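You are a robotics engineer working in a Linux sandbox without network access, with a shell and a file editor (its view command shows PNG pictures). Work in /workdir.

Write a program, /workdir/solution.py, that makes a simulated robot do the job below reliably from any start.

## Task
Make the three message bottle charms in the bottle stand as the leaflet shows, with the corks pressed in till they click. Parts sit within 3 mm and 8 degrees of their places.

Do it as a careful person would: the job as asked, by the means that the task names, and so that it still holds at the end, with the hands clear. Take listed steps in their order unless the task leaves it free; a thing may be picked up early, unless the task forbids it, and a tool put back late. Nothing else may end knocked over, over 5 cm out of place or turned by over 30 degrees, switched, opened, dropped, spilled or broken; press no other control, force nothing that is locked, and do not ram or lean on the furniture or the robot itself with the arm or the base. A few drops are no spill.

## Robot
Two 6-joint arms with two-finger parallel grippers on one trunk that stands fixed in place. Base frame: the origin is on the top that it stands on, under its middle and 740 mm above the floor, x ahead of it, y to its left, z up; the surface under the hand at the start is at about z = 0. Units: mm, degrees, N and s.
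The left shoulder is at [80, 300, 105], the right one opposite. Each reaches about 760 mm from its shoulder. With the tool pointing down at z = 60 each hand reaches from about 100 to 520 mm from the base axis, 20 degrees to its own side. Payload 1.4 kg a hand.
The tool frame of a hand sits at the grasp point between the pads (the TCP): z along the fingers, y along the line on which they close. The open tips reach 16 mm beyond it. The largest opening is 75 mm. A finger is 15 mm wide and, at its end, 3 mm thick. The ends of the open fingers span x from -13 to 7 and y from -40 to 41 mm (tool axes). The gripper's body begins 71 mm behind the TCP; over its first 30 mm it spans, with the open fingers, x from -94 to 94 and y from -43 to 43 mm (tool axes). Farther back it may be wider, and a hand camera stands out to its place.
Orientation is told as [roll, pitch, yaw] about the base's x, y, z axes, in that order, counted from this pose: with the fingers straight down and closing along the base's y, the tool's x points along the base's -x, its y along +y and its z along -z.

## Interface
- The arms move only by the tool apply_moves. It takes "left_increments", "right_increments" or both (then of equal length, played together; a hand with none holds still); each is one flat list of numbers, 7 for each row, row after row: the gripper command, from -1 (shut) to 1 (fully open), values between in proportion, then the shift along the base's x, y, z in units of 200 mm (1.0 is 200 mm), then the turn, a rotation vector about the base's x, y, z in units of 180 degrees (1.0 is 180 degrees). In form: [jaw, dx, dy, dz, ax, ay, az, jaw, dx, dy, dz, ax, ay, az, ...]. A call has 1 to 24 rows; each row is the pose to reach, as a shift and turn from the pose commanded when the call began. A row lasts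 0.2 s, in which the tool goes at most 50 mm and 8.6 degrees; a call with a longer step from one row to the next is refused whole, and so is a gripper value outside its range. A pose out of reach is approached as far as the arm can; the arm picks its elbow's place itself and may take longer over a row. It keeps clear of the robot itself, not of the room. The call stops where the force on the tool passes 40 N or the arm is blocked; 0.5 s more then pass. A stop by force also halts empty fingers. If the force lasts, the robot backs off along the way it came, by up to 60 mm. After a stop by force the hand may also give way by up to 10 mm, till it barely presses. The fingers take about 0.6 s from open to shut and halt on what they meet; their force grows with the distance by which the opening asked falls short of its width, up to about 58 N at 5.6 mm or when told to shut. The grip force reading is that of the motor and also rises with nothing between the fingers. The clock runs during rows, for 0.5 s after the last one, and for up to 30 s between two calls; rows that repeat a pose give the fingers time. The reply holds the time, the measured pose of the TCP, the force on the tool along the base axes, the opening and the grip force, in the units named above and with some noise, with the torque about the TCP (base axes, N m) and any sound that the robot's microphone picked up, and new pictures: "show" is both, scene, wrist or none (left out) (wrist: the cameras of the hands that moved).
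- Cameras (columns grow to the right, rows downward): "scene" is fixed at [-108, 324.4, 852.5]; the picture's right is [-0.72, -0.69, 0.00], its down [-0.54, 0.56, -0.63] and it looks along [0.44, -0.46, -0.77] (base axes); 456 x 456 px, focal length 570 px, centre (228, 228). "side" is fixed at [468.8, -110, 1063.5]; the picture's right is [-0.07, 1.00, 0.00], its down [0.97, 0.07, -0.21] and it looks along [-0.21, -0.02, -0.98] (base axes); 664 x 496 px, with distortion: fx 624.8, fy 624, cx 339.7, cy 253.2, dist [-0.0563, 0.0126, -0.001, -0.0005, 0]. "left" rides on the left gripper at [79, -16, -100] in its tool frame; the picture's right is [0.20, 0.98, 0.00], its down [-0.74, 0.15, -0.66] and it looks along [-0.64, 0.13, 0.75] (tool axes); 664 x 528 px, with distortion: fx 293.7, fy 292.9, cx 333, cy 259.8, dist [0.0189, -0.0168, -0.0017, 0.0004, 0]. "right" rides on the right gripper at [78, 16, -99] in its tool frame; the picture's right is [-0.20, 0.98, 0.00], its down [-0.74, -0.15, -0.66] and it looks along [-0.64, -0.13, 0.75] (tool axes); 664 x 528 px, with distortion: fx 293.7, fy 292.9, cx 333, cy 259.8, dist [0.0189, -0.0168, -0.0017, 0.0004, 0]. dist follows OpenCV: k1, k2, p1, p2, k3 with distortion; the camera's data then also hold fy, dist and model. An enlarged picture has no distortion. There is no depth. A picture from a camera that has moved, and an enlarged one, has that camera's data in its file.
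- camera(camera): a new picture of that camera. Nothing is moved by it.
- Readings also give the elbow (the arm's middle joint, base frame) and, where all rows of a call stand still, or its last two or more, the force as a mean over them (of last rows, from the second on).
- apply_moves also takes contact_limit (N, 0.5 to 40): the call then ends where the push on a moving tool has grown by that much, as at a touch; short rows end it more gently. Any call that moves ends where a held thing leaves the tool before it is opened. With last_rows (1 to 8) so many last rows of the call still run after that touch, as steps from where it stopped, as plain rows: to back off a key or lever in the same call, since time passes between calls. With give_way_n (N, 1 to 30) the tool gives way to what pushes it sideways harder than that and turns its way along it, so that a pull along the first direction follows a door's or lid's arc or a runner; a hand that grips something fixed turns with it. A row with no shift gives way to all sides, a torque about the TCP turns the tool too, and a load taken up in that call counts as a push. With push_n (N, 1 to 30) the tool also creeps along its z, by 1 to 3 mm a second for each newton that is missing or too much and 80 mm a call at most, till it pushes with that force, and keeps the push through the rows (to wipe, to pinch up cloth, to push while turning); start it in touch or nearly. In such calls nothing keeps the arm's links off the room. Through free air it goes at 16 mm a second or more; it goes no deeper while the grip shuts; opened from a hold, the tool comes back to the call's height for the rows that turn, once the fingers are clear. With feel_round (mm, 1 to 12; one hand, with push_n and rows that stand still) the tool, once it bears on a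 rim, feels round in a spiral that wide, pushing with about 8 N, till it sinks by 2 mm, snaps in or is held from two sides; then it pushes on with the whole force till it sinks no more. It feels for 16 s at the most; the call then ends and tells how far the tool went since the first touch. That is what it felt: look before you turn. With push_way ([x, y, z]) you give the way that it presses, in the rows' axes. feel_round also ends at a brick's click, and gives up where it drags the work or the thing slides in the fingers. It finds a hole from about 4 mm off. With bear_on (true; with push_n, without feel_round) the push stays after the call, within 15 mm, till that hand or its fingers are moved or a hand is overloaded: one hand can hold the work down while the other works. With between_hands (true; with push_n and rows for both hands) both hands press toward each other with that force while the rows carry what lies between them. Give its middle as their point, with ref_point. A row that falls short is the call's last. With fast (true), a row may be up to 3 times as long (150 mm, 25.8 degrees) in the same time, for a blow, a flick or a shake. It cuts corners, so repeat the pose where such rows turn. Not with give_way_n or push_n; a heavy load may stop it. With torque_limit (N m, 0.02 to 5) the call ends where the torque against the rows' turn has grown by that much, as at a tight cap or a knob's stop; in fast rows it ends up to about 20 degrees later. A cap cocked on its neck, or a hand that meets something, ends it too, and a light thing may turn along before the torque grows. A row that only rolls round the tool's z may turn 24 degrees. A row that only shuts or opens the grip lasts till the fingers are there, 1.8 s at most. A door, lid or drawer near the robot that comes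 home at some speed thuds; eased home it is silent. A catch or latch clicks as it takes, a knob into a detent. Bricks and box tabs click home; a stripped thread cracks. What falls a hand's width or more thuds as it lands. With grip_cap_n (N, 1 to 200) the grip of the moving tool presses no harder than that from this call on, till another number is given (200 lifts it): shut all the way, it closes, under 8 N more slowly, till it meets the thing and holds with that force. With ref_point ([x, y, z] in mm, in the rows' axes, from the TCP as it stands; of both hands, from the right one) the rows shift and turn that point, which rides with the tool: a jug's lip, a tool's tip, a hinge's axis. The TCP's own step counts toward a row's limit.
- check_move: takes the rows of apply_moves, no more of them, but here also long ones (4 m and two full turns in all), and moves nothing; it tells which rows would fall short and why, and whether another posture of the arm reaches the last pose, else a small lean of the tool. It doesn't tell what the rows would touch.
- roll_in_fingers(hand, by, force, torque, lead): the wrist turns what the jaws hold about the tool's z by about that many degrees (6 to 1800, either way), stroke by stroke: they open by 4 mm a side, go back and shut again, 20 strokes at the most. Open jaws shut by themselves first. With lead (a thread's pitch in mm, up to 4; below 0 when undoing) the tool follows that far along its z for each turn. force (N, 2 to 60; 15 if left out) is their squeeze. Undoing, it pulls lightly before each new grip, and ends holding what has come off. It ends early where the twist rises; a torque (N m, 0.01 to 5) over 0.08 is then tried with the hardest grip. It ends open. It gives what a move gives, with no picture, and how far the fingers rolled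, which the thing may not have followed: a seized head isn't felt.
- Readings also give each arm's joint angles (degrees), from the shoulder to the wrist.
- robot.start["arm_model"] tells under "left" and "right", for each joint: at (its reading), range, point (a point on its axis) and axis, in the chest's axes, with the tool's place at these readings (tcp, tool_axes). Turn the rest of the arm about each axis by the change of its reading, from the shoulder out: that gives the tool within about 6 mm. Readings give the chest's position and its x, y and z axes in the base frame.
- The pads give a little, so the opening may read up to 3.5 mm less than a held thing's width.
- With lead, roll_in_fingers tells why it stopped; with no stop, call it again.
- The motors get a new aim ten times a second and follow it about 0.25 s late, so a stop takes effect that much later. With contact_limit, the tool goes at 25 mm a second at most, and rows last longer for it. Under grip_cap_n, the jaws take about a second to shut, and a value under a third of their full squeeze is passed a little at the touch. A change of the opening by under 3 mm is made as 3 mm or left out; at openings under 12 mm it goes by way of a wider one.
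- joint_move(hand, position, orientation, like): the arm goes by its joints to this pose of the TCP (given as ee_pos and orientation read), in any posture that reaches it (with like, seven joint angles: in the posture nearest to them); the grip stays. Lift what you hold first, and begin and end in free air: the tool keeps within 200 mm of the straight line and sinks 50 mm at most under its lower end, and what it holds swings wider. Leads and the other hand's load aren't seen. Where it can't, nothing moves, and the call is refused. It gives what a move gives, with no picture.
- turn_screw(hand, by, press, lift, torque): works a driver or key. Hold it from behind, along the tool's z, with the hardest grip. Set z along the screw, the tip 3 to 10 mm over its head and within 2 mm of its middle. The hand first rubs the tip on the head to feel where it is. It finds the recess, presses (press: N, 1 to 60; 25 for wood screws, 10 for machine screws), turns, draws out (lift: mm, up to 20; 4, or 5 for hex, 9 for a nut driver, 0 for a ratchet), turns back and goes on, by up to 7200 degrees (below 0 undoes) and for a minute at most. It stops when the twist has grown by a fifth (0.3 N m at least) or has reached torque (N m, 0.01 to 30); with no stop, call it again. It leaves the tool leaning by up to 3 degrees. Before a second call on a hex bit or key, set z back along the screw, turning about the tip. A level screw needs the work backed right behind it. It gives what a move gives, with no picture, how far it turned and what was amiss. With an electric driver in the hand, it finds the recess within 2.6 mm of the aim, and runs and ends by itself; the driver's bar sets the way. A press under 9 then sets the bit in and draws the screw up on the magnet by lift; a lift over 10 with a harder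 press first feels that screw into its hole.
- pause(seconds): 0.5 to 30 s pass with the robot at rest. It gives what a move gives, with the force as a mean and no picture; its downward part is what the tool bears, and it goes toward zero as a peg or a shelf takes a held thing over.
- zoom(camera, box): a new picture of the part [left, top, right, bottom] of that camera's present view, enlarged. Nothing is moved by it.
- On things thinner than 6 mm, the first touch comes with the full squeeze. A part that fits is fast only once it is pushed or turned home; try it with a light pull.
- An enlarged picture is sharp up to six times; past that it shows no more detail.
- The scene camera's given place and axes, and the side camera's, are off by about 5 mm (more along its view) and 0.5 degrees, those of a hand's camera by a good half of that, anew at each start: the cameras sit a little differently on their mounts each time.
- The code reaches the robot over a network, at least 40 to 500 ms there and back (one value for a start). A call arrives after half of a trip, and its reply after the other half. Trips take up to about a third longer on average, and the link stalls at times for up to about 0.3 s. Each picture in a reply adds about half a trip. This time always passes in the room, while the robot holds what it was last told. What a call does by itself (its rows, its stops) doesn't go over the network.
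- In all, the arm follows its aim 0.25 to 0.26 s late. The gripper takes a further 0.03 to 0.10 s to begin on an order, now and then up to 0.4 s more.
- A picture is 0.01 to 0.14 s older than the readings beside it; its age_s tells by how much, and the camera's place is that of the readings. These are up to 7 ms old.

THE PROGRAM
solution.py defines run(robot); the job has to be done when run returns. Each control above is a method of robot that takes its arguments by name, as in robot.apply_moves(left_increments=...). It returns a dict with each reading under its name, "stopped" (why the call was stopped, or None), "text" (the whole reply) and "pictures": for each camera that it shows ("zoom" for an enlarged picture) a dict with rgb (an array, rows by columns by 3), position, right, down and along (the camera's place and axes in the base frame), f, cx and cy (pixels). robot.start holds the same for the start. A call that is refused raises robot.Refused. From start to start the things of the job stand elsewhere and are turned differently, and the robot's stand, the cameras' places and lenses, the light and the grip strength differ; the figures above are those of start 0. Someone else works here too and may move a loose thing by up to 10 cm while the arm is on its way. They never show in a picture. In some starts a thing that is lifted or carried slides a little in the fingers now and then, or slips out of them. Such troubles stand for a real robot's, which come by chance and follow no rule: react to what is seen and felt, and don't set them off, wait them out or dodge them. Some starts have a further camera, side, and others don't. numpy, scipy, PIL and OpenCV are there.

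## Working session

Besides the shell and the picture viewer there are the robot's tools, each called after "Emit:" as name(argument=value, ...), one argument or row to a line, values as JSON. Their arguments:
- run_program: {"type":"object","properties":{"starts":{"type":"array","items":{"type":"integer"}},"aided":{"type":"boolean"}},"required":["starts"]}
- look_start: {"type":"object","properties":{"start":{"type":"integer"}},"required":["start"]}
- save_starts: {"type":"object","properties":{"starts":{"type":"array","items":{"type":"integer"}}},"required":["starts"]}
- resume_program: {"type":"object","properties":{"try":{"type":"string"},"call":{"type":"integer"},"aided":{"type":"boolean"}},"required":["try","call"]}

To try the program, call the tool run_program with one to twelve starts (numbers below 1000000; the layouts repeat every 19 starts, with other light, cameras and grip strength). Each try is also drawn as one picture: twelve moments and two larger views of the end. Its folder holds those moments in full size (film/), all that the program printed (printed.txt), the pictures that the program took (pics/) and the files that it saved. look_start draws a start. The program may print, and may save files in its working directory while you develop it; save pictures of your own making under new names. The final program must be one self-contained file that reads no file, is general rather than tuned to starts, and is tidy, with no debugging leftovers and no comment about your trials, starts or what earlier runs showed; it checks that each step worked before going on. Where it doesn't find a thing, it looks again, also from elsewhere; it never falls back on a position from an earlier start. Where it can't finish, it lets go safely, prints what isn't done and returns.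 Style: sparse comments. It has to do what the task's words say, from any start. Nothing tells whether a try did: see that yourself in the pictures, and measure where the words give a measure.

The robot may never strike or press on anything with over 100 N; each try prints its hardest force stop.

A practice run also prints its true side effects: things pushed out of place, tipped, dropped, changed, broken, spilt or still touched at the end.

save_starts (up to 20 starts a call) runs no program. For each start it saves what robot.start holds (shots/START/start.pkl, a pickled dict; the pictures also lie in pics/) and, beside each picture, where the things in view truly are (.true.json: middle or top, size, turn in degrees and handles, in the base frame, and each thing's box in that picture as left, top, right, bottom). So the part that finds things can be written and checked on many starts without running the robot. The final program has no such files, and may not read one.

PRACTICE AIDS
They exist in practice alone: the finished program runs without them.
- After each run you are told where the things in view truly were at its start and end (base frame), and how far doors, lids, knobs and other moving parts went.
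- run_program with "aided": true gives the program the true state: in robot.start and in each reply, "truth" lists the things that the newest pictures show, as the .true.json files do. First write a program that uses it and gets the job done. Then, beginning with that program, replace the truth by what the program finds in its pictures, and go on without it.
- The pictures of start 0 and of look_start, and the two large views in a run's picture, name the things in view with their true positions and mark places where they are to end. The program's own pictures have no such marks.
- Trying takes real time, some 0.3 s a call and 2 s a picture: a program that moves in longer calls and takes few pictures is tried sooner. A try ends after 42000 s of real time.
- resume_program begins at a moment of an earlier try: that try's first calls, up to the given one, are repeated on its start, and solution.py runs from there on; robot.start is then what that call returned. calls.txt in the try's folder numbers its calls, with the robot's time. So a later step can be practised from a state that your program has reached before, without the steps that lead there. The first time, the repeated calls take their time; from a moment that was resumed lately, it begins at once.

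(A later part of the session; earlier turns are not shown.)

Emit:
run_program(
  starts=[21,27],
  aided=true,
)

```text
start 21: the program ran to its end; ended at 106 s after 61 calls; force stops 0; side effects: none; picture: runs/013_start21/film.png
truly, at the start (base frame, mm): charm bottle middle [326.0, 74.0, 37.0], turned -165.0 degrees; pink glass pearl middle [342.0, -504.0, 15.0], turned -151.0 degrees; blue paper scroll middle [372.0, -457.0, 23.0], turned -111.0 degrees; charm bottle middle [395.0, 163.0, 37.0], turned 124.0 degrees; yellow glass pearl middle [449.0, -421.0, 15.0], turned 20.0 degrees; green paper scroll middle [463.0, -318.0, 15.0], turned 128.0 degrees; charm bottle middle [344.0, -77.0, 29.0], turned -30.0 degrees; teal glass pearl middle [441.0, -563.0, 15.0], turned -48.0 degrees; red paper scroll middle [459.0, -378.0, 23.0], turned 135.0 degrees; cork stopper middle [442.0, 5.0, 18.0], turned -48.0 degrees; cork stopper middle [527.0, 93.0, 10.0], turned 157.0 degrees; cork stopper middle [316.0, 160.0, 18.0], turned -78.0 degrees; floral fabric middle [387.0, 330.0, 24.0], its own corners [[320.0, 420.0, 5.0], [261.0, 324.0, 0.0], [400.0, 241.0, 26.0], [510.0, 243.0, 1.0]], 23% lying open; black glass pearl middle [303.0, -430.0, 18.0], turned -89.0 degrees; scroll board middle [353.0, -455.0, 9.0], turned -89.0 degrees; purple paper scroll middle [413.0, -479.0, 23.0], turned -89.0 degrees
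truly, at the end (base frame, mm): charm bottle middle [326.0, 74.0, 37.0], turned -165.0 degrees; pink glass pearl middle [342.0, -504.0, 15.0], turned -151.0 degrees; blue paper scroll middle [372.0, -457.0, 23.0], turned -111.0 degrees; charm bottle middle [395.0, 163.0, 37.0], turned 124.0 degrees; yellow glass pearl middle [449.0, -421.0, 15.0], turned 20.0 degrees; green paper scroll middle [463.0, -318.0, 15.0], turned 128.0 degrees; charm bottle middle [344.0, -77.0, 29.0], turned -30.0 degrees; teal glass pearl middle [441.0, -563.0, 15.0], turned -48.0 degrees; red paper scroll middle [459.0, -378.0, 23.0], turned 135.0 degrees; cork stopper middle [442.0, 5.0, 18.0], turned -48.0 degrees; cork stopper middle [527.0, 93.0, 10.0], turned 157.0 degrees; cork stopper middle [316.0, 160.0, 18.0], turned -78.0 degrees; bottle stand middle [317.0, -197.0, 11.0], turned -90.0 degrees; bottle board middle [336.0, 67.0, 10.0], turned -90.0 degrees; bottle charm leaflet middle [603.0, -183.0, 133.0], turned -88.0 degrees; floral fabric middle [387.0, 330.0, 24.0], its own corners [[320.0, 420.0, 5.0], [261.0, 324.0, 0.0], [400.0, 241.0, 26.0], [510.0, 243.0, 1.0]], 23% lying open
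CRASH

start 27: the program ran to its end; ended at 187 s after 115 calls; force stops 0; side effects: none; picture: runs/013_start27/film.png
truly, at the start (base frame, mm): charm bottle middle [368.0, 173.0, 37.0], turned 60.0 degrees; pink glass pearl middle [464.0, -457.0, 15.0], turned -78.0 degrees; blue paper scroll middle [450.0, -416.0, 23.0], turned -54.0 degrees; charm bottle middle [532.0, 105.0, 10.0], turned 84.0 degrees; yellow glass pearl middle [442.0, -319.0, 7.0], turned -149.0 degrees; green paper scroll middle [499.0, -581.0, 15.0], turned -15.0 degrees; charm bottle middle [353.0, 33.0, 37.0], turned 103.0 degrees; teal glass pearl middle [486.0, -370.0, 15.0], turned -55.0 degrees; red paper scroll middle [446.0, -362.0, 23.0], turned 32.0 degrees; cork stopper middle [370.0, -37.0, 18.0], turned 35.0 degrees; cork stopper middle [478.0, 21.0, 18.0], turned 164.0 degrees; cork stopper middle [316.0, -43.0, 18.0], turned -93.0 degrees; floral fabric middle [387.0, 330.0, 24.0], its own corners [[320.0, 420.0, 5.0], [261.0, 324.0, 0.0], [400.0, 241.0, 26.0], [510.0, 243.0, 1.0]], 23% lying open; bottle stand middle [317.0, -197.0, 11.0], turned -90.0 degrees; black glass pearl middle [307.0, -427.0, 18.0], turned -90.0 degrees; scroll board middle [357.0, -452.0, 9.0], turned -90.0 degrees
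truly, at the end (base frame, mm): charm bottle middle [317.0, -197.0, 41.0], turned 18.0 degrees; pink glass pearl middle [464.0, -457.0, 15.0], turned -78.0 degrees; blue paper scroll middle [450.0, -416.0, 23.0], turned -54.0 degrees; charm bottle middle [532.0, 105.0, 10.0], turned 84.0 degrees; yellow glass pearl middle [442.0, -319.0, 7.0], turned -149.0 degrees; green paper scroll middle [499.0, -581.0, 15.0], turned -15.0 degrees; charm bottle middle [317.0, -141.0, 41.0], turned 86.0 degrees; teal glass pearl middle [486.0, -370.0, 15.0], turned -55.0 degrees; red paper scroll middle [446.0, -362.0, 23.0], turned 32.0 degrees; cork stopper middle [369.0, -36.0, 18.0], turned 125.0 degrees; cork stopper middle [479.0, 22.0, 18.0], turned 75.0 degrees; cork stopper middle [317.0, -44.0, 18.0], turned -4.0 degrees; bottle board middle [363.0, 57.0, 10.0], turned -90.0 degrees; bottle charm leaflet middle [624.0, -183.0, 133.0], turned -90.0 degrees; floral fabric middle [387.0, 330.0, 24.0], its own corners [[320.0, 420.0, 5.0], [261.0, 324.0, 0.0], [400.0, 241.0, 26.0], [510.0, 243.0, 1.0]], 23% lying open; bottle stand middle [317.0, -197.0, 11.0], turned -90.0 degrees
CRASH
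```

```bash
cd /workdir; ls; ls src; wc -l src/*.py; sed -n '/missing/,$p' runs/013_start21/log.txt | tail -40
```

```text
__pycache__
bak
build.sh
dev.py
fake.py
fits.py
mont.py
old_geom.py
old_view.py
pics
runs
shots
solution.py
src
start0
t1.py
t10.py
t11.py
t12.py
t13.py
t14.py
t15.py
t16.py
t17.py
t18.py
t19.py
t2.py
t20.py
t21.py
t22.py
t3.py
t4.py
t5.py
t6.py
t7.py
t8.py
t9.py
tab.py
v
a_geom.py
b_view.py
c_room.py
d_parts.py
e_arm.py
f_cell.py
g_sight.py
h_plan.py
i_job.py
x_collect.py
x_dev.py
x_exp.py
x_fing.py
x_fric.py
   179 src/a_geom.py
    93 src/b_view.py
   295 src/c_room.py
   447 src/d_parts.py
   233 src/e_arm.py
   205 src/f_cell.py
   185 src/g_sight.py
   180 src/h_plan.py
   128 src/i_job.py
    45 src/x_collect.py
    98 src/x_dev.py
    13 src/x_exp.py
    49 src/x_fing.py
    14 src/x_fric.py
  2164 total
[53 90s] missing []
[56 95s] look v32 right [ 38.  23. -13.  76.   9.  49.] ['bo', 'st'] inno [4.55 0.37]
[57 97s] seen f18 bottle [348.6 -81.   34.7] [0.02 0.03 1.  ] q0.84 c0.44 m0.010 k1.0 err [ 2.4 -0.2  5.7] tilt 2/0
[57 97s]    seated [348.9 -80.5  35.4] err [2.7 0.3 6.4] tilt 0/0
[57 97s] PLAN bottle [349. -80.  35.] [0. 0. 1.] right home cost 2 at [ 3.3 -0.  26.7] lean 10 open 33.5 0s
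[58 98s]   jaw 33.5 {} 34.1 0.1
[60 100s] look v34 right [38. 21. -6. 66. -0. -0.] ['bo'] inno [2.33 0.32]
[61 101s] NOFOLLOW f19 bottle [348.9 -80.5  35.4] [0. 0. 1.]  err [2.9 1.2 6.4] tilt 0/0
[61 101s] Traceback (most recent call last):
  File "solution.py", line 2053, in run
    cell.install(kind,slot); say('DONE',kind,slot); snapshot(cell,'s_%s%d'%(kind,slot))
    ~~~~~~~~~~~~^^^^^^^^^^^
  File "solution.py", line 1941, in install
    self.pick(part, plan)
    ~~~~~~~~~^^^^^^^^^^^^
  File "solution.py", line 1837, in pick
    raise Trouble(f"the {part} does not show where it was")
<run_path>.Trouble: the bottle does not show where it was
```

```bash
cd /workdir; sed -n '/missing/,$p' runs/013_start27/log.txt | cut -c1-220 | tail -150
```

```text
[55 95s] missing []
[58 99s] look v35 right [ 43.  26. -19.  67.   1.  54.] ['bo', 'st'] inno [0.62 0.18]
[59 100s] seen f21 bottle [354.3  30.7  37.6] [ 0. -0.  1.] q0.86 c0.00 m0.010 k1.0 err [ 0.2 -0.1  0.6] tilt 0/0
[59 100s]    seated [354.4  30.7  37.5] err [0.3 0.  0.5] tilt 0/0
[59 101s] PLAN bottle [354.  31.  37.] [ 0. -0.  1.] right home cost 5 at [ 3.3  0.  26.7] lean 10 open 33.5 0s
[60 102s]   jaw 33.5 {} 33.6 0.1
[62 104s] look v37 right [ 47.  42. -41.  79.  -2.   0.] ['bo'] inno [0.83 0.2 ]
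[63 105s] follow f22 bottle [353.7  30.7  37.9] [-0.  0.  1.]  err [-0.3  0.   0.9] tilt 0/0
[63 105s]    seated [353.9  30.9  37.5] err [-0.1  0.2  0.5] tilt 0/0
[64 106s]   line right left [-0.08 -0.92 -5.38] 0.27 F [1.7 3.1 0.6] w 33.6
[65 107s]   line right left [0.03 0.   1.6 ] 0.37 F [-2.4 -2.7 -2.4] w 33.6
[66 107s]   line right left [ 0.25 -0.48  0.19] 0.45 F [1.6 1.  0.8] w 33.6
[67 108s]   line right left [-0.03  0.22  0.17] 0.52 F [ 0.6  0.3 -0.1] w 33.6
[68 110s]   jaw 0 {'grip_cap_n': 20} 19.4 16.4
[69 111s]   line right left [-1.79 -1.38 -1.6 ] 0.36 F [-0.5 -0.4 -0.5] w 19.4
[71 114s] look v39 right [31.  7. 11. 63. -2. -0.] ['bo', 'st'] inno [0.75 0.13]
[72 115s] gauge f23 bottle [ 315.3 -142.8   77.4] [0.01 0.01 1.  ] q0.57 at [ 1.9 -0.4 26.4] ax [-0.17  0.01 -0.98] err [-0.1  0.4  0.4] tilt 1/0
[73 117s]   line right left [0.86 0.17 2.26] 0.22 F [0.8 0.5 0.3] w 19.4
[74 118s]   line right left [-0.85 -0.49  0.77] 0.33 F [3.5 2.7 1.2] w 19.4
[75 119s] look v41 right [31.  7. 15. 59. -2. -0.] ['bo', 'st'] inno [0.22 0.11]
[76 120s] gauge f24 bottle [ 316.  -143.8   60.6] [0. 0. 1.] q0.59 at [ 2.1 -0.4 26.2] ax [-0.17  0.01 -0.98] err [-0.4  0.3  0.6] tilt 0/0
[77 121s]   line right left [-0.3   0.37  1.58] 0.39 F [0.6 0.5 0.1] w 19.4
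[78 122s]   line right left [0.92 0.61 0.89] 0.38 F [-0.6  0.5  0.6] w 19.4
[79 124s]   line right left [-0.15 -0.32  2.52] 0.38 F [ 0.  -0.2  1.2] w 19.4
[80 125s]   jaw 27.5 {} 27.4 0.1
[81 126s]   line right left [0.18 0.94 0.94] 0.00 F [-0.1 -0.4 -1.3] w 27.4
[82 127s] look v43 right [31.  7. 10. 64. -2. -0.] ['bo', 'st'] inno [0.24 0.07]
[83 128s] follow f25 bottle [ 316.7 -143.4   42. ] [0. 0. 1.]  err [-0.7 -0.2  1. ] tilt 0/0
[83 128s]    seated [ 318.6 -142.6   39.4] err [ 1.3  0.6 -1.6] tilt 0/0
[83 128s] DONE bottle 0
[86 132s] look v45 left [-13.   4.  11.  59.   4. -26.] ['bo'] inno [0.75 0.16]
[87 133s] seen f26 bottle [370.2 170.4  37.6] [-0. -0.  1.] q0.81 c0.44 m0.015 k1.0 err [0.4 0.  0.6] tilt 0/0
[87 133s]    seated [370.2 170.5  37.5] err [0.4 0.1 0.5] tilt 0/0
[87 136s] PLAN bottle [370. 171.  38.] [-0. -0.  1.] left home cost 20 at [11.2  0.  23.4] lean 36 open 33.5 3s
[88 139s]   jaw 33.5 {} 33.6 0.1
[90 141s] look v47 left [-22.  -9.  32.  30.   2.   3.] ['bo'] inno [0.39 0.08]
[91 142s] follow f27 bottle [369.7 170.5  37.6] [-0. -0.  1.]  err [-0.2  0.2  0.6] tilt 0/0
[91 142s]    seated [369.8 170.5  37.5] err [-0.1  0.1  0.5] tilt 0/0
[92 143s]   line left left [-0.1   0.64  1.06] 0.53 F [0.2 0.2 0.4] w 33.6
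[93 144s]   line left left [ 0.93 -0.55  0.63] 0.56 F [0.8 0.3 0.6] w 33.6
[94 144s]   line left left [-0.44 -0.6   2.13] 0.59 F [0.7 0.1 0.9] w 33.6
[95 145s]   line left left [-0.17 -0.31 -0.17] 0.58 F [-0.4  0.8  0.9] w 33.6
[96 147s]   jaw 0 {'grip_cap_n': 20} 19.4 16.4
[97 148s]   line left left [-1.47  0.22 -1.2 ] 0.40 F [ 0.5 -0.1 -1.3] w 19.4
[99 152s] look v49 left [-62.  41. -34.  45.   3.   5.] ['sc', 'st'] inno [0.38 0.19]
[100 154s] gauge f28 bottle [ 316.3 -196.7   86.1] [-0.01  0.    1.  ] q0.61 at [10.5  0.1 23.2] ax [-0.59 -0.   -0.81] err [1.1 0.6 0.1] tilt 1/1
[101 156s]   line left left [ 0.81 -1.02  0.95] 0.40 F [ 0.3 -0.6  0.8] w 19.4
[102 157s]   line left left [ 0.33  0.59 -4.09] 0.49 F [-0.9  2.  -0.7] w 19.4
[103 158s] look v51 left [-62.  42. -30.  41.   3.   5.] ['sc', 'st'] inno [1.54 0.08]
[104 159s] gauge f29 bottle [ 315.8 -197.8   55.4] [-0. -0.  1.] q0.60 at [10.5 -0.  23.4] ax [-0.58 -0.   -0.81] err [0.4 0.7 0.4] tilt 0/1
[105 160s]   line left left [-0.68  0.2   0.16] 0.41 F [-0.7  1.8 -0.5] w 19.4
[106 161s]   line left left [ 0.36 -1.53  3.4 ] 0.68 F [0.3 1.1 0.6] w 19.4
[107 164s]   line left left [ 0.43 -1.62 11.07] 0.90 F [ 0.6 -3.2  5.7] w 19.4
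[108 165s]   jaw 27.5 {} 27.4 0.0
[109 166s]   line left left [ 1.94 -3.18 -2.53] 0.33 F [-0.7  3.4 -1.3] w 27.4
[110 167s] look v53 left [-62.  43. -39.  48.   4.   5.] ['sc', 'st'] inno [0.99 0.06]
[111 168s] NOFOLLOW f30 bottle [ 317.8 -201.2   50.1] [-0.01  0.01  1.  ]  err [ 0.4 -1.7  9.1] tilt 1/0
[111 168s] DONE bottle 1
[114 175s] look v55 right [ 34.  44. -30.  47.  -3.  89.] ['bo'] inno [0.58 0.08]
[115 177s] seen f31 bottle [533.7 101.5   9.8] [ 0.99 -0.1  -0.  ] q0.70 c0.83 m0.006 k1.0 err [-0.  -0.  -0.2] tilt 90/90
[115 177s]    seated [533.6 101.4   9.9] err [-0.1 -0.1 -0.1] tilt 90/90
[115 258s] PLAN bottle NONE
[115 258s] Traceback (most recent call last):
  File "solution.py", line 2053, in run
    cell.install(kind,slot); say('DONE',kind,slot); snapshot(cell,'s_%s%d'%(kind,slot))
    ~~~~~~~~~~~~^^^^^^^^^^^
  File "solution.py", line 1940, in install
    raise Trouble(f"no way to take the {part}")
<run_path>.Trouble: no way to take the bottle
```

```bash
cd /workdir; cat src/a_geom.py src/b_view.py
```

```text
import collections
import functools
import math

import cv2
import numpy as np
from scipy import ndimage
from scipy.spatial.transform import Rotation

EX, EY, EZ = np.eye(3)


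class Trouble(Exception):
    """A step did not work out."""


# ---------------------------------------------------------------- geometry

def norm(v):
    return np.linalg.norm(v, axis=-1)


def unit(v):
    v = np.asarray(v, float)
    return v / np.maximum(norm(v), 1e-12)[..., None]


def turn(axis, degrees):
    """Rotation matrices about one axis, for one angle or many."""
    x, y, z = unit(axis)
    K = np.array([[0, -z, y], [z, 0, -x], [-y, x, 0]])
    a = np.radians(degrees)[..., None, None]
    return np.eye(3) + np.sin(a) * K + (1 - np.cos(a)) * (K @ K)


def rot(degrees):
    return cv2.Rodrigues(np.radians(np.asarray(degrees, float)))[0]


def rotvec(R):
    return Rotation.from_matrix(R).as_rotvec(degrees=True)


def pose(R=None, p=(0, 0, 0)):
    R, p = np.eye(3) if R is None else R, np.asarray(p, float)
    T = np.zeros(np.broadcast_shapes(R.shape[:-2], p.shape[:-1]) + (4, 4))
    T[..., :3, :3], T[..., :3, 3], T[..., 3, 3] = R, p, 1
    return T


def shift(p):
    return pose(None, p)


def nudge(six):
    return pose(rot(six[3:]), six[:3])


def inv(T):
    R = np.swapaxes(T[..., :3, :3], -1, -2)
    return pose(R, -(R @ T[..., :3, 3:])[..., 0])


def move(T, pts):
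    pts = np.asarray(pts, float)
    if T.ndim == 2:
        return pts @ T[:3, :3].T + T[:3, 3]
    return pts @ np.swapaxes(T[:, :3, :3], 1, 2) + T[:, None, :3, 3]


def gap(A, B):
    """Distance and angle between two poses."""
    return norm(A[:3, 3] - B[:3, 3]), norm(rotvec(A[:3, :3].T @ B[:3, :3]))


def blend(A, B, t):
    return pose(rot(t * rotvec(B[:3, :3] @ A[:3, :3].T)) @ A[:3, :3], A[:3, 3] + t * (B[:3, 3] - A[:3, 3]))


def flat(x, y, yaw, z=0.0):
    return pose(turn(EZ, yaw), (x, y, z))


def wrap(a, period=360.0):
    return (a + period / 2) % period - period / 2


def heading(v):
    return np.degrees(np.arctan2(v[..., 1], v[..., 0]))


def bearing(degrees):
    a = np.radians(degrees)
    return np.stack([np.cos(a), np.sin(a), 0 * a], axis=-1)


def angle(a, b):
    return np.degrees(np.arccos(np.clip((unit(a) * unit(b)).sum(-1), -1, 1)))


def grid(*axes):
    return np.stack(np.meshgrid(*axes, indexing="ij"), axis=-1).reshape(-1, len(axes)).astype(float)


def slope(f, x, h=1e-3):
    """Value and Jacobian of f at x."""
    y = f(x)
    return y, np.array([(f(x + d) - y) / h for d in np.eye(len(x)) * h]).T


# ---------------------------------------------------------------- kinematics

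# The arm with all joints at zero, from the foot of its first axis.
AXES = np.array([EZ, EY, EY, EY, -EZ, EX])
PIVOTS = np.array([[0, 0, 0], [20, 0, 105], [20, 0, 369], [265, 0, 429], [339, 0, 429], [339, 0, 429.0]])
TOOL = pose(np.array([-EZ, EY, EX]).T, (505.3, 0, 385))
CENTRES = np.array([[0, 0, 60], [20, 0, 237], [150, 0, 420], [330, 0, 460], [360, 0, 429], [440, 0, 425.0]])
MASSES = np.array([0, 1.4, 1.0, 0.45, 0.4, 0.7])
LOW = np.array([-140, -86, -86, -87, -86, -117.0])
HIGH = np.array([140, 116, 83, 87, 86, 117.0])
DOWN = np.diag([-1.0, 1.0, -1.0])


def links(q):
    q = np.asarray(q, float)
    T, out = np.eye(4), []
    for k, (axis, point) in enumerate(zip(AXES, PIVOTS)):
        R = turn(axis, q[..., k])
        T = T @ pose(R, point - R @ point)
        out.append(T)
    return out


def fk(q):
    return links(q)[-1] @ TOOL


def ik(T):
    """Joint angles for tool poses, limits unchecked; NaN where out of reach."""
    x, z = T[..., :3, 0], T[..., :3, 2]
    w = T[..., :3, 3] - 166.3 * z - 44 * x
    q1 = heading(w)
    out, side = bearing(q1), bearing(q1 + 90)
    q5 = -np.arcsin(np.clip((z * side).sum(-1), -1, 1))
    pitch = np.arctan2(-z[..., 2], (z * out).sum(-1))
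    r, h = (w * out).sum(-1) - 74 * np.cos(pitch) - 20, w[..., 2] + 74 * np.sin(pitch) - 105
    upper, fore, d = 264.0, math.hypot(245, 60), np.hypot(r, h)
    d = np.where((d > 110) & (d < upper + fore - 0.5), d, np.nan)
    q2 = np.arctan2(r, h) - np.arccos((upper ** 2 + d ** 2 - fore ** 2) / (2 * upper * d))
    q23 = np.arctan2(upper * np.cos(q2) - h, r - upper * np.sin(q2)) + math.atan2(60, 245)
    under = -np.sin(pitch)[..., None] * out - np.cos(pitch)[..., None] * EZ
    q6 = np.arctan2((np.cross(under, x) * z).sum(-1), (under * x).sum(-1))
    return np.degrees(np.stack([np.radians(q1), q2, q23 - q2, pitch - q23, q5, q6], axis=-1))


def slack(q):
    """Degrees left to the nearest joint limit."""
    return np.nan_to_num(np.minimum(q - LOW, HIGH - q).min(-1), nan=-99.0)


def loads(q):
    """Torque of the arm's weight on each joint, in N m."""
    frames = links(q)
    moment, mass, out = 0.0, 0.0, []
    for T, axis, point, centre, m in reversed(list(zip(frames, AXES, PIVOTS, CENTRES, MASSES))):
        moment, mass = moment + m * (T[..., :3, :3] @ centre + T[..., :3, 3]), mass + m
        lever = moment - mass * (T[..., :3, :3] @ point + T[..., :3, 3])
        out.append((np.cross(lever, -9.81e-3 * EZ) * (T[..., :3, :3] @ axis)).sum(-1))
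    return np.stack(out[::-1], axis=-1)


def read_pose(reply, hand):
    R = Rotation.from_euler("xyz", reply[hand + "_orientation"], degrees=True).as_matrix()
    return pose(R @ DOWN, reply[hand + "_ee_pos"])


def tool_frame(yaw, lean=0.0, side=0.0):
    """Tool axes; a positive lean lowers the camera's side of the hand."""
    return turn(EZ, yaw) @ turn(EX, side) @ turn(EY, np.negative(lean)) @ DOWN


# ---------------------------------------------------------------- pictures

class View:
    """An undistorted picture with its pinhole model and its pose T in the room."""

    def __init__(self, pic):
        rgb = np.ascontiguousarray(pic["rgb"])
        self.f = float(pic["f"])
        self.c = np.array([pic["cx"], pic["cy"]]) - 0.5
        self.size = np.array(rgb.shape[1::-1])
        if pic.get("dist") is not None:
            K = np.array([[self.f, 0, self.c[0]], [0, pic.get("fy", self.f), self.c[1]], [0, 0, 1]])
            even = K.copy()
            even[1, 1] = self.f
            maps = cv2.initUndistortRectifyMap(K, np.asarray(pic["dist"], float), None, even, rgb.shape[1::-1], cv2.CV_32FC1)
            rgb = cv2.remap(rgb, *maps, cv2.INTER_CUBIC, borderMode=cv2.BORDER_REPLICATE)
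        self.rgb = cv2.GaussianBlur(rgb.astype(np.float32), (0, 0), 0.7)
        axes = np.array([pic["right"], pic["down"], pic["along"]], float).T
        self.told = self.T = pose(Rotation.from_matrix(axes).as_matrix(), pic["position"])
        self.free = np.ones(rgb.shape[:2], np.uint8)
        self.gains = np.ones(3, np.float32)

    @property
    def eye(self):
        return self.T[:3, 3]

    def pixels(self, pts, T=None):
        X = move(inv(self.T if T is None else T), pts)
        return np.clip(X[..., :2] / np.maximum(X[..., 2:], 1e-3) * self.f + self.c, -2e4, 2e4)

    def rays(self, uv):
        d = (np.asarray(uv, float) - self.c) / self.f
        return unit(np.concatenate([d, np.ones_like(d[..., :1])], axis=-1) @ self.T[:3, :3].T)

    def on_plane(self, uv, z):
        d = self.rays(uv)
        return self.eye + d * ((z - self.eye[2]) / np.minimum(d[..., 2:], -1e-3))

    def sees(self, uv, margin=2):
        inside = ((uv >= margin) & (uv <= self.size - 1 - margin)).all(axis=-1)
        ij = np.clip(np.round(uv), 0, self.size - 1).astype(int)
        return inside & (self.free[ij[..., 1], ij[..., 0]] > 0)

    def hide(self, pts, grow=0.0):
        """Marks the outline of a convex solid as hidden, grown by some mm."""
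        X = move(inv(self.T), pts)
        X = X[X[:, 2] > 8]
        if len(X) > 2:
            uv = X[:, :2] / X[:, 2:] * self.f + self.c
            uv = (uv[:, None] + bearing(np.arange(0, 360, 45))[:, :2] * (grow * self.f / X[:, 2])[:, None, None])
            cv2.fillConvexPoly(self.free, cv2.convexHull(np.round(uv).astype(np.int32).reshape(-1, 2)), 0)

    def from_above(self, low, high, step, z):
        """The picture laid on a level plane: colours, where they count, and the places."""
        xs, ys = np.meshgrid(np.arange(low[0], high[0], step), np.arange(low[1], high[1], step))
        pts = np.dstack([xs, ys, np.full(xs.shape, float(z))])
        uv = self.pixels(pts)
        blur = 0.4 * step * self.f / (self.eye[2] - z)
        image = cv2.GaussianBlur(self.rgb, (0, 0), blur) if blur > 0.8 else self.rgb
        return sample(image, uv), self.sees(uv) & (unit(pts - self.eye)[..., 2] < -0.4), pts


def sample(image, uv):
    uv = np.asarray(uv, np.float32)
    if not uv.size:
        return np.zeros(uv.shape[:-1] + image.shape[2:], np.float32)
    table = uv.reshape(-1, uv.shape[-2], 2)
    out = [cv2.remap(image, part[..., 0], part[..., 1], cv2.INTER_LINEAR, borderMode=cv2.BORDER_REPLICATE)
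           for part in np.array_split(table, len(table) // 30000 + 1)]
    return np.concatenate(out).reshape(uv.shape[:-1] + image.shape[2:])


def blueness(rgb):
    return np.log((rgb[..., 2] + 8) / (rgb[..., 0] + 8))


def peak(rows, steps):
    """Place and height of each row's maximum, to a fraction of a step."""
    k = rows.argmax(1)
    inner = (k > 0) & (k < rows.shape[1] - 1)
    k = np.clip(k, 1, rows.shape[1] - 2)
    a, b, c = (rows[np.arange(len(k)), k + d] for d in (-1, 0, 1))
    fraction = np.clip(0.5 * (a - c) / np.minimum(a - 2 * b + c, -1e-6), -1, 1)
    return steps[k] + fraction * (steps[1] - steps[0]), b * inner


def image_normals(view, pts, along, out, T=None):
    uv = view.pixels(pts, T)
    t = view.pixels(pts + 0.2 * along, T) - uv
    n = unit(np.stack([-t[:, 1], t[:, 0]], axis=1))
    return uv, n * np.where(((view.pixels(pts + 0.2 * out, T) - uv) * n).sum(1) < 0, -1, 1)[:, None]
```

```bash
cd /workdir; cat src/c_room.py
```

```text
# ---------------------------------------------------------------- boards and stand

# In their own frames x runs along the rows of holes. A rack is (y, half length, half width, top, holes, radius).
BOARD, FELT, FELT_Z = (120, 130, 8), (115, 125), 8.45
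STAND_TOP, STAND_FLOOR, HOLES = 22.0, 10.0, (-56, 0, 56)
RACKS = {
    "bottle board": [(60, 84, 25, 20, HOLES, 10.9), (-50, 84, 25, 18, HOLES, 8.0)],
    "scroll board": [(60, 100, 20, 18, (-75, -25, 25, 75), 6.9)],
    "stand": [(0, 84, 25, STAND_TOP, HOLES, 10.5)],
}
BRIGHTER, LESS_BLUE = np.array([1.0, 0, 0]), np.array([1.0, 0, -1])


def fixture_edges(name, eye):
    """Points on a fixture's edges, their directions, outward normals and the outward change of colour."""
    rows = []

    def box(y, a, b, z, change, wanted=lambda n, facing: True):
        for n, half, length in ((EX, a, b), (-EX, a, b), (EY, b, a), (-EY, b, a)):
            middle, along = n * half + (0, y, z), np.cross(EZ, n)
            if wanted(n, unit(eye - middle) @ n):
                t = np.arange(2.5 - length, length - 2, 4.0)[:, None]
                rows.append((middle + t * along, along, n, change))

    for y, a, b, top, holes, radius in RACKS[name]:
        box(y, a - 0.15, b - 0.12, top, -BRIGHTER)
        n = bearing(np.arange(0, 360, 22.5))
        rows += [(n * radius + (x, y, top), np.cross(EZ, n), n, BRIGHTER) for x in holes]
    if name == "stand":
        box(0, 84, 25, 6, -BRIGHTER, lambda n, facing: facing > 0.25)
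        box(0, 84, 30, 6, BRIGHTER, lambda n, facing: n[1] and -0.15 < facing < 0)
    else:
        box(0, *FELT, FELT_Z, LESS_BLUE)
    return [np.concatenate([np.broadcast_to(row[k], row[0].shape) for row in rows]) for k in range(4)]


def fixture_boxes(name):
    """Solid boxes standing on the table, as (y, half length, half width, top)."""
    return [rack[:4] for rack in RACKS[name]] + [(0, 84, 30, 6) if name == "stand" else (0, *BOARD)]


def match_edges(view, name, place, reach, T):
    """Pairs the fixture's edges with steps of colour up to reach pixels away."""
    own, along, out, change = fixture_edges(name, move(inv(place), T[:3, 3]))
    pts = move(place, own)
    uv, n = image_normals(view, pts, along @ place[:3, :3].T, out @ place[:3, :3].T, T)
    steps = np.arange(-reach - 1.5, reach + 1.6, 0.5)
    line = uv[:, None] + n[:, None] * steps[:, None]
    colour = (sample(view.rgb, line) * change[:, None]).sum(-1)
    rise = (colour[:, 4:] - colour[:, :-4]) * view.sees(line[:, 2:-2])
    offset, height = peak(rise * (1 - 0.3 * (steps[2:-2] / (reach + 1)) ** 2), steps[2:-2])
    shown = view.sees(uv) & (norm(pts - T[:3, 3]) < 520) & (unit(pts - T[:3, 3])[:, 2] < -0.25)
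    found = shown & (height > 0.045 * sample(view.rgb[..., 0], uv).clip(70))
    return own[found], n[found], (uv + n * offset[:, None])[found], int(shown.sum())


def felt_score(view, name, place, cameras):
    """For each camera pose, how well the outline of a board's felt agrees with the picture."""
    own, _, out, change = fixture_edges(name, EZ * 500)
    keep = change[:, 2] != 0
    inner, outer = (view.pixels(move(place, own[keep] + s * out[keep]), np.array(cameras)) for s in (-3, 3))
    step = blueness(sample(view.rgb, inner)) - blueness(sample(view.rgb, outer))
    return (np.clip(step, -0.1, 0.4) * view.sees(inner) * view.sees(outer)).sum(1)


def best_places(layers, kernels, pts, yaws, count):
    """Slides turned kernels over pictures from above; gives the best (x, y, yaw)."""
    found = []
    for yaw in yaws:
        score = sum(cv2.filter2D(layer.astype(np.float32), -1, kernel.astype(np.float32), borderType=cv2.BORDER_CONSTANT)
                    for layer, kernel in zip(layers, kernels(yaw)))
        at = np.unravel_index(score.argmax(), score.shape)
        found.append((score[at], np.array([*pts[at][:2], yaw])))
    found.sort(key=lambda item: -item[0])
    kept = []
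    for _, p in found:
        if all(norm(p[:2] - k[:2]) > 30 or abs(wrap(p[2] - k[2])) > 20 for k in kept):
            kept.append(p)
    return kept[:count]


def guess_places(view, name, taken):
    """Rough places of a fixture in one picture, outside the fixtures in taken."""
    stand = name == "stand"
    step, half = (2.0, 96) if stand else (5.0, 200)
    rgb, valid, pts = view.from_above((80, -850), (700, 420), step, STAND_TOP if stand else FELT_Z)
    for other, place in taken.items():
        if other != "stand":
            valid &= (np.abs(move(inv(place), pts)[..., :2]) > BOARD[:2]).any(-1)
    if valid.sum() * step ** 2 < 20000:
        return []
    span = np.arange(-half, half + 1, step)
    around = np.dstack([*np.meshgrid(span, span), np.zeros((len(span),) * 2)])
    if stand:
        light = np.log(rgb[..., 0] + 8)
        gx, gy = cv2.Sobel(light, -1, 1, 0), cv2.Sobel(light, -1, 0, 1)
        weight = cv2.erode(valid.astype(np.uint8), np.ones((5, 5))) / (np.hypot(gx, gy) + 0.5)

        def holes(yaw):
            d = around[:, :, None] - np.outer(HOLES, bearing(yaw))
            ring = (unit(d) * np.exp(-0.5 * ((norm(d) - 10.5) / 1.8) ** 2)[..., None]).sum(2)
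            return ring[..., 0], ring[..., 1]

        return best_places((gx * weight, gy * weight), holes, pts, np.arange(-180, 0, 2.0), 4)
    blue = blueness(rgb)
    felt = np.clip((blue - np.percentile(blue[valid], 25) - 0.4) / 0.25, -1, 1) * valid

    def pattern(yaw):
        x, y, _ = np.moveaxis(around @ turn(EZ, yaw), -1, 0)
        margin = np.maximum(np.abs(x) - FELT[0], np.abs(y) - FELT[1])
        kernel = np.where(margin < 0, 1.0, -1.5 * (margin < 25))
        for middle, a, b, *_ in RACKS[name]:
            kernel[(np.abs(x) < a) & (np.abs(y - middle) < b)] = -2.0
        return (kernel,)

    return best_places((felt,), pattern, pts, np.arange(-180, 180, 5.0), 3)


def find_leaflet(views, places):
    """The middle and direction of the leaflet's lower edge, with y pointing behind it."""
    votes = 0.0
    for view in views:
        rgb, valid, pts = view.from_above((250, -750), (800, 350), 4.0, 0.0)
        for name, place in places.items():
            valid &= (np.abs(move(inv(place), pts)[..., :2]) > np.add(fixture_boxes(name)[-1][1:3], 6)).any(-1)
        if valid.sum() > 500:
            near = view.from_above((100, -650), (400, 150), 8.0, 0.0)
            wood = np.percentile(blueness(near[0])[near[1]], 30) if near[1].sum() > 100 else -0.55
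            votes = votes + np.clip((blueness(rgb) - wood - 0.28) / 0.1, -1, 1) * valid
    span = np.arange(-260, 261, 4.0)
    around = np.dstack([*np.meshgrid(span, span), np.zeros((len(span),) * 2)])

    def edge(yaw):
        x, y, _ = np.moveaxis(around @ turn(EZ, yaw), -1, 0)
        sheet = np.clip(np.minimum(210 - np.abs(x), y) / 4, -1, 1)
        return (sheet * (np.abs(y) < 22) * (np.abs(x) < 255),)

    return flat(*best_places((np.clip(votes, -2, 2),), edge, pts, np.arange(-130, -49, 1.0), 1)[0])


# What sets a true tool pose off from the read one: (name, expected value, spread).
ARM_ERRORS = [
    ("offset", [0] * 6, [0.7, 1.0, 1.0, 2.5, 2.0, 2.0]),
    ("sag", [0, 0.045, 0.05, 0.25, 0.42, 0], [0, 0.02, 0.04, 0.1, 0.15, 0]),
    ("play", [-0.08, 0, 0, 0.15, 0.09, 0.11], [0.025, 0, 0, 0.06, 0.04, 0.05]),
    ("foot", [3, 0, -1, 0, -0.8, 0], [9, 6, 5, 0.4, 0.7, 0]),
    ("mount", [0] * 6, [2.2, 2.2, 2.2, 0.35, 0.35, 0.35]),
    ("drift", [0] * 6, [0.3, 0.3, 0.3, 0.06, 0.06, 0.06]),
]
ERROR = {name: slice(6 * k, 6 * k + 6) for k, (name, _, _) in enumerate(ARM_ERRORS)}
ERROR_MEAN, ERROR_SPREAD = (np.concatenate([row[k] for row in ARM_ERRORS]).astype(float) for k in (1, 2))


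def joint_error(errors, torque, lash):
    bearing_on = np.tanh(torque / 0.05)
    bearing_on[..., 0] = lash
    return errors[ERROR["offset"]] + errors[ERROR["sag"]] * torque + errors[ERROR["play"]] * bearing_on


class Estimate:
    """One Kalman filter over both arms' errors and the places of the fixtures."""

    def __init__(self):
        n = len(ERROR_MEAN)
        self.index = {"left": np.arange(n), "right": np.arange(n, 2 * n)}
        self.index.update({name: 2 * n + 3 * k + np.arange(3) for k, name in enumerate(RACKS)})
        self.x = np.concatenate([ERROR_MEAN, ERROR_MEAN, np.zeros(3 * len(RACKS))])
        self.P = np.diag(np.concatenate([ERROR_SPREAD, ERROR_SPREAD, np.ones(3 * len(RACKS))]) ** 2)
        self.known = set()

    def __getitem__(self, name):
        return self.x[self.index[name]]

    def place(self, name):
        return flat(*self[name])

    def places(self):
        return {name: self.place(name) for name in RACKS if name in self.known}

    def loosen(self, name, mm, degrees):
        k = self.index[name]
        self.P[k, k] += np.square([mm, mm, degrees])

    def age(self, hand, travel):
        """The part of an arm's error that the model misses fades as the joints move."""
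        k, keep = self.index[hand][ERROR["drift"]], math.exp(-0.02 - travel / 40)
        self.x[k] *= keep
        self.P[k] *= keep
        self.P[:, k] *= keep
        self.P[k, k] += (1 - keep ** 2) * ERROR_SPREAD[ERROR["drift"]] ** 2

    def sensitivity(self, hand, camera, x):
        """The camera's pose, and how it shifts and turns with each of the arm's errors."""
        T = camera(x[self.index[hand]])
        back = inv(T)

        def change(errors):
            D = back @ camera(errors)
            return np.r_[D[:3, 3], rotvec(D[:3, :3])]

        return T, slope(change, x[self.index[hand]])[1]

    def rows(self, view, hand, name, x, T, A, own):
        """Pixels of a fixture's points, and their Jacobian over the whole state."""
        at = x[self.index[name]]
        uv, J = slope(lambda d: view.pixels(move(flat(*(at + d[6:])), own), T @ nudge(d[:6])).ravel(), np.zeros(9))
        rows = np.zeros((len(uv), len(x)))
        rows[:, self.index[hand]], rows[:, self.index[name]] = J[:, :6] @ A, J[:, 6:]
        return uv.reshape(-1, 2), rows.reshape(len(own), 2, -1)

    def doubt(self, view, hand, camera, names):
        """Largest spread, in pixels, of where the fixtures are expected."""
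        T, A = self.sensitivity(hand, camera, self.x)
        spread = [0.0]
        for name in names:
            own = grid([-80, 0, 80], [0] if name == "stand" else [-100, 0, 100], [15])
            uv, rows = self.rows(view, hand, name, self.x, T, A, own)
            spread += [math.sqrt(np.trace(r @ self.P @ r.T)) for r in rows[view.sees(uv)]]
        return max(spread)

    def fit(self, view, hand, camera, names, prior, P, reach, x):
        """Fits fixtures' edges from x on; gives the state, its covariance and each one's (edges matched, in view)."""
        tally = {}
        for reach in [r for r in (14, 10, 7, 4.5, 3) if r <= reach] + [2, 2]:
            T, A = self.sensitivity(hand, camera, x)
            H, g = np.zeros_like(P), np.zeros_like(x)
            scale = reach / 3.5 if reach > 2 else 0.45
            for name in names:
                own, n, seen, shown = match_edges(view, name, flat(*x[self.index[name]]), reach, T)
                tally[name] = (0, shown)
                if len(own) >= 8:
                    uv, rows = self.rows(view, hand, name, x, T, A, own)
                    r, rows = ((uv - seen) * n).sum(1), np.einsum("ij,ijk->ik", n, rows)
                    tally[name] = (int((np.abs(r) < 0.8).sum()), shown)
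                    w = 1 / (1 + (r / scale) ** 2) / (2 * scale) ** 2
                    H += rows.T @ (rows * w[:, None])
                    g += rows.T @ (w * (rows @ (x - prior) - r))
            after = np.linalg.solve(np.eye(len(x)) + P @ H, P)
            x = prior + after @ g
        return x, (after + after.T) / 2, tally

    def aimed(self, view, hand, camera, names):
        """The state with the camera's direction searched coarsely, for an arm that is little known yet."""
        arm = self.index[hand]
        T, A = self.sensitivity(hand, camera, self.x)
        turns = grid(np.arange(-7, 7.1, 1.0), np.arange(-7, 7.1, 1.0), np.arange(-4, 4.1, 2.0))
        scores = sum(felt_score(view, name, self.place(name), [T @ pose(rot(t)) for t in turns]) for name in names)
        C = self.P[:, arm] @ A.T
        want = np.r_[0, 0, 0, turns[np.argmax(scores)]]
        return self.x + C @ np.linalg.solve(A @ C[arm] + np.diag([1, 1, 1, 0.01, 0.01, 0.01]), want)

    def update(self, view, hand, camera):
        """Takes in a wide picture; gives the fixtures that matched and those that are not where they were."""
        names, lost, share = list(self.places()), [], {}
        while names:
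            doubt = self.doubt(view, hand, camera, names)
            boards = [name for name in names if name != "stand"]
            start = self.aimed(view, hand, camera, boards) if doubt > 7 and boards else self.x
            x, P, tally = self.fit(view, hand, camera, names, self.x, self.P, 3 + 3 * doubt, start)
            share = {name: good / shown for name, (good, shown) in tally.items() if shown > 70}
            worst = min(share, key=share.get, default=None)
            if worst is None or share[worst] > 0.3:
                if share:
                    self.x, self.P = x, P
                break
            names.remove(worst)
            del share[worst]
            lost.append(worst)
        view.T = camera(self[hand])
        return list(share), lost

    def find(self, view, hand, camera, name):
        """Looks for a fixture anywhere in a wide picture."""
        taken = {other: place for other, place in self.places().items() if other != name}
        k, best = self.index[name], (0.0, None, None)
        for guess in guess_places(view, name, taken):
            prior, P = self.x.copy(), self.P.copy()
            prior[k], P[k], P[:, k] = guess, 0, 0
            P[k, k] = np.square([30, 30, 10])
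            x = prior
            for _ in range(2):
                x, after, tally = self.fit(view, hand, camera, [name], prior, P, 4.5 if name == "stand" else 14, x)
            good, shown = tally[name]
            holes = move(flat(*x[k]), grid([-75, -56, 0, 56, 75], [0], [STAND_TOP]))
            whole = view.sees(view.pixels(holes)).all() if name == "stand" else shown > 220
            if whole and good / max(shown, 1) > best[0]:
                best = (good / shown, x, after)
        if best[0] < (0.4 if name == "stand" else 0.6):
            return False
        _, self.x, self.P = best
        self.known.add(name)
        view.T = camera(self[hand])
        return True
```

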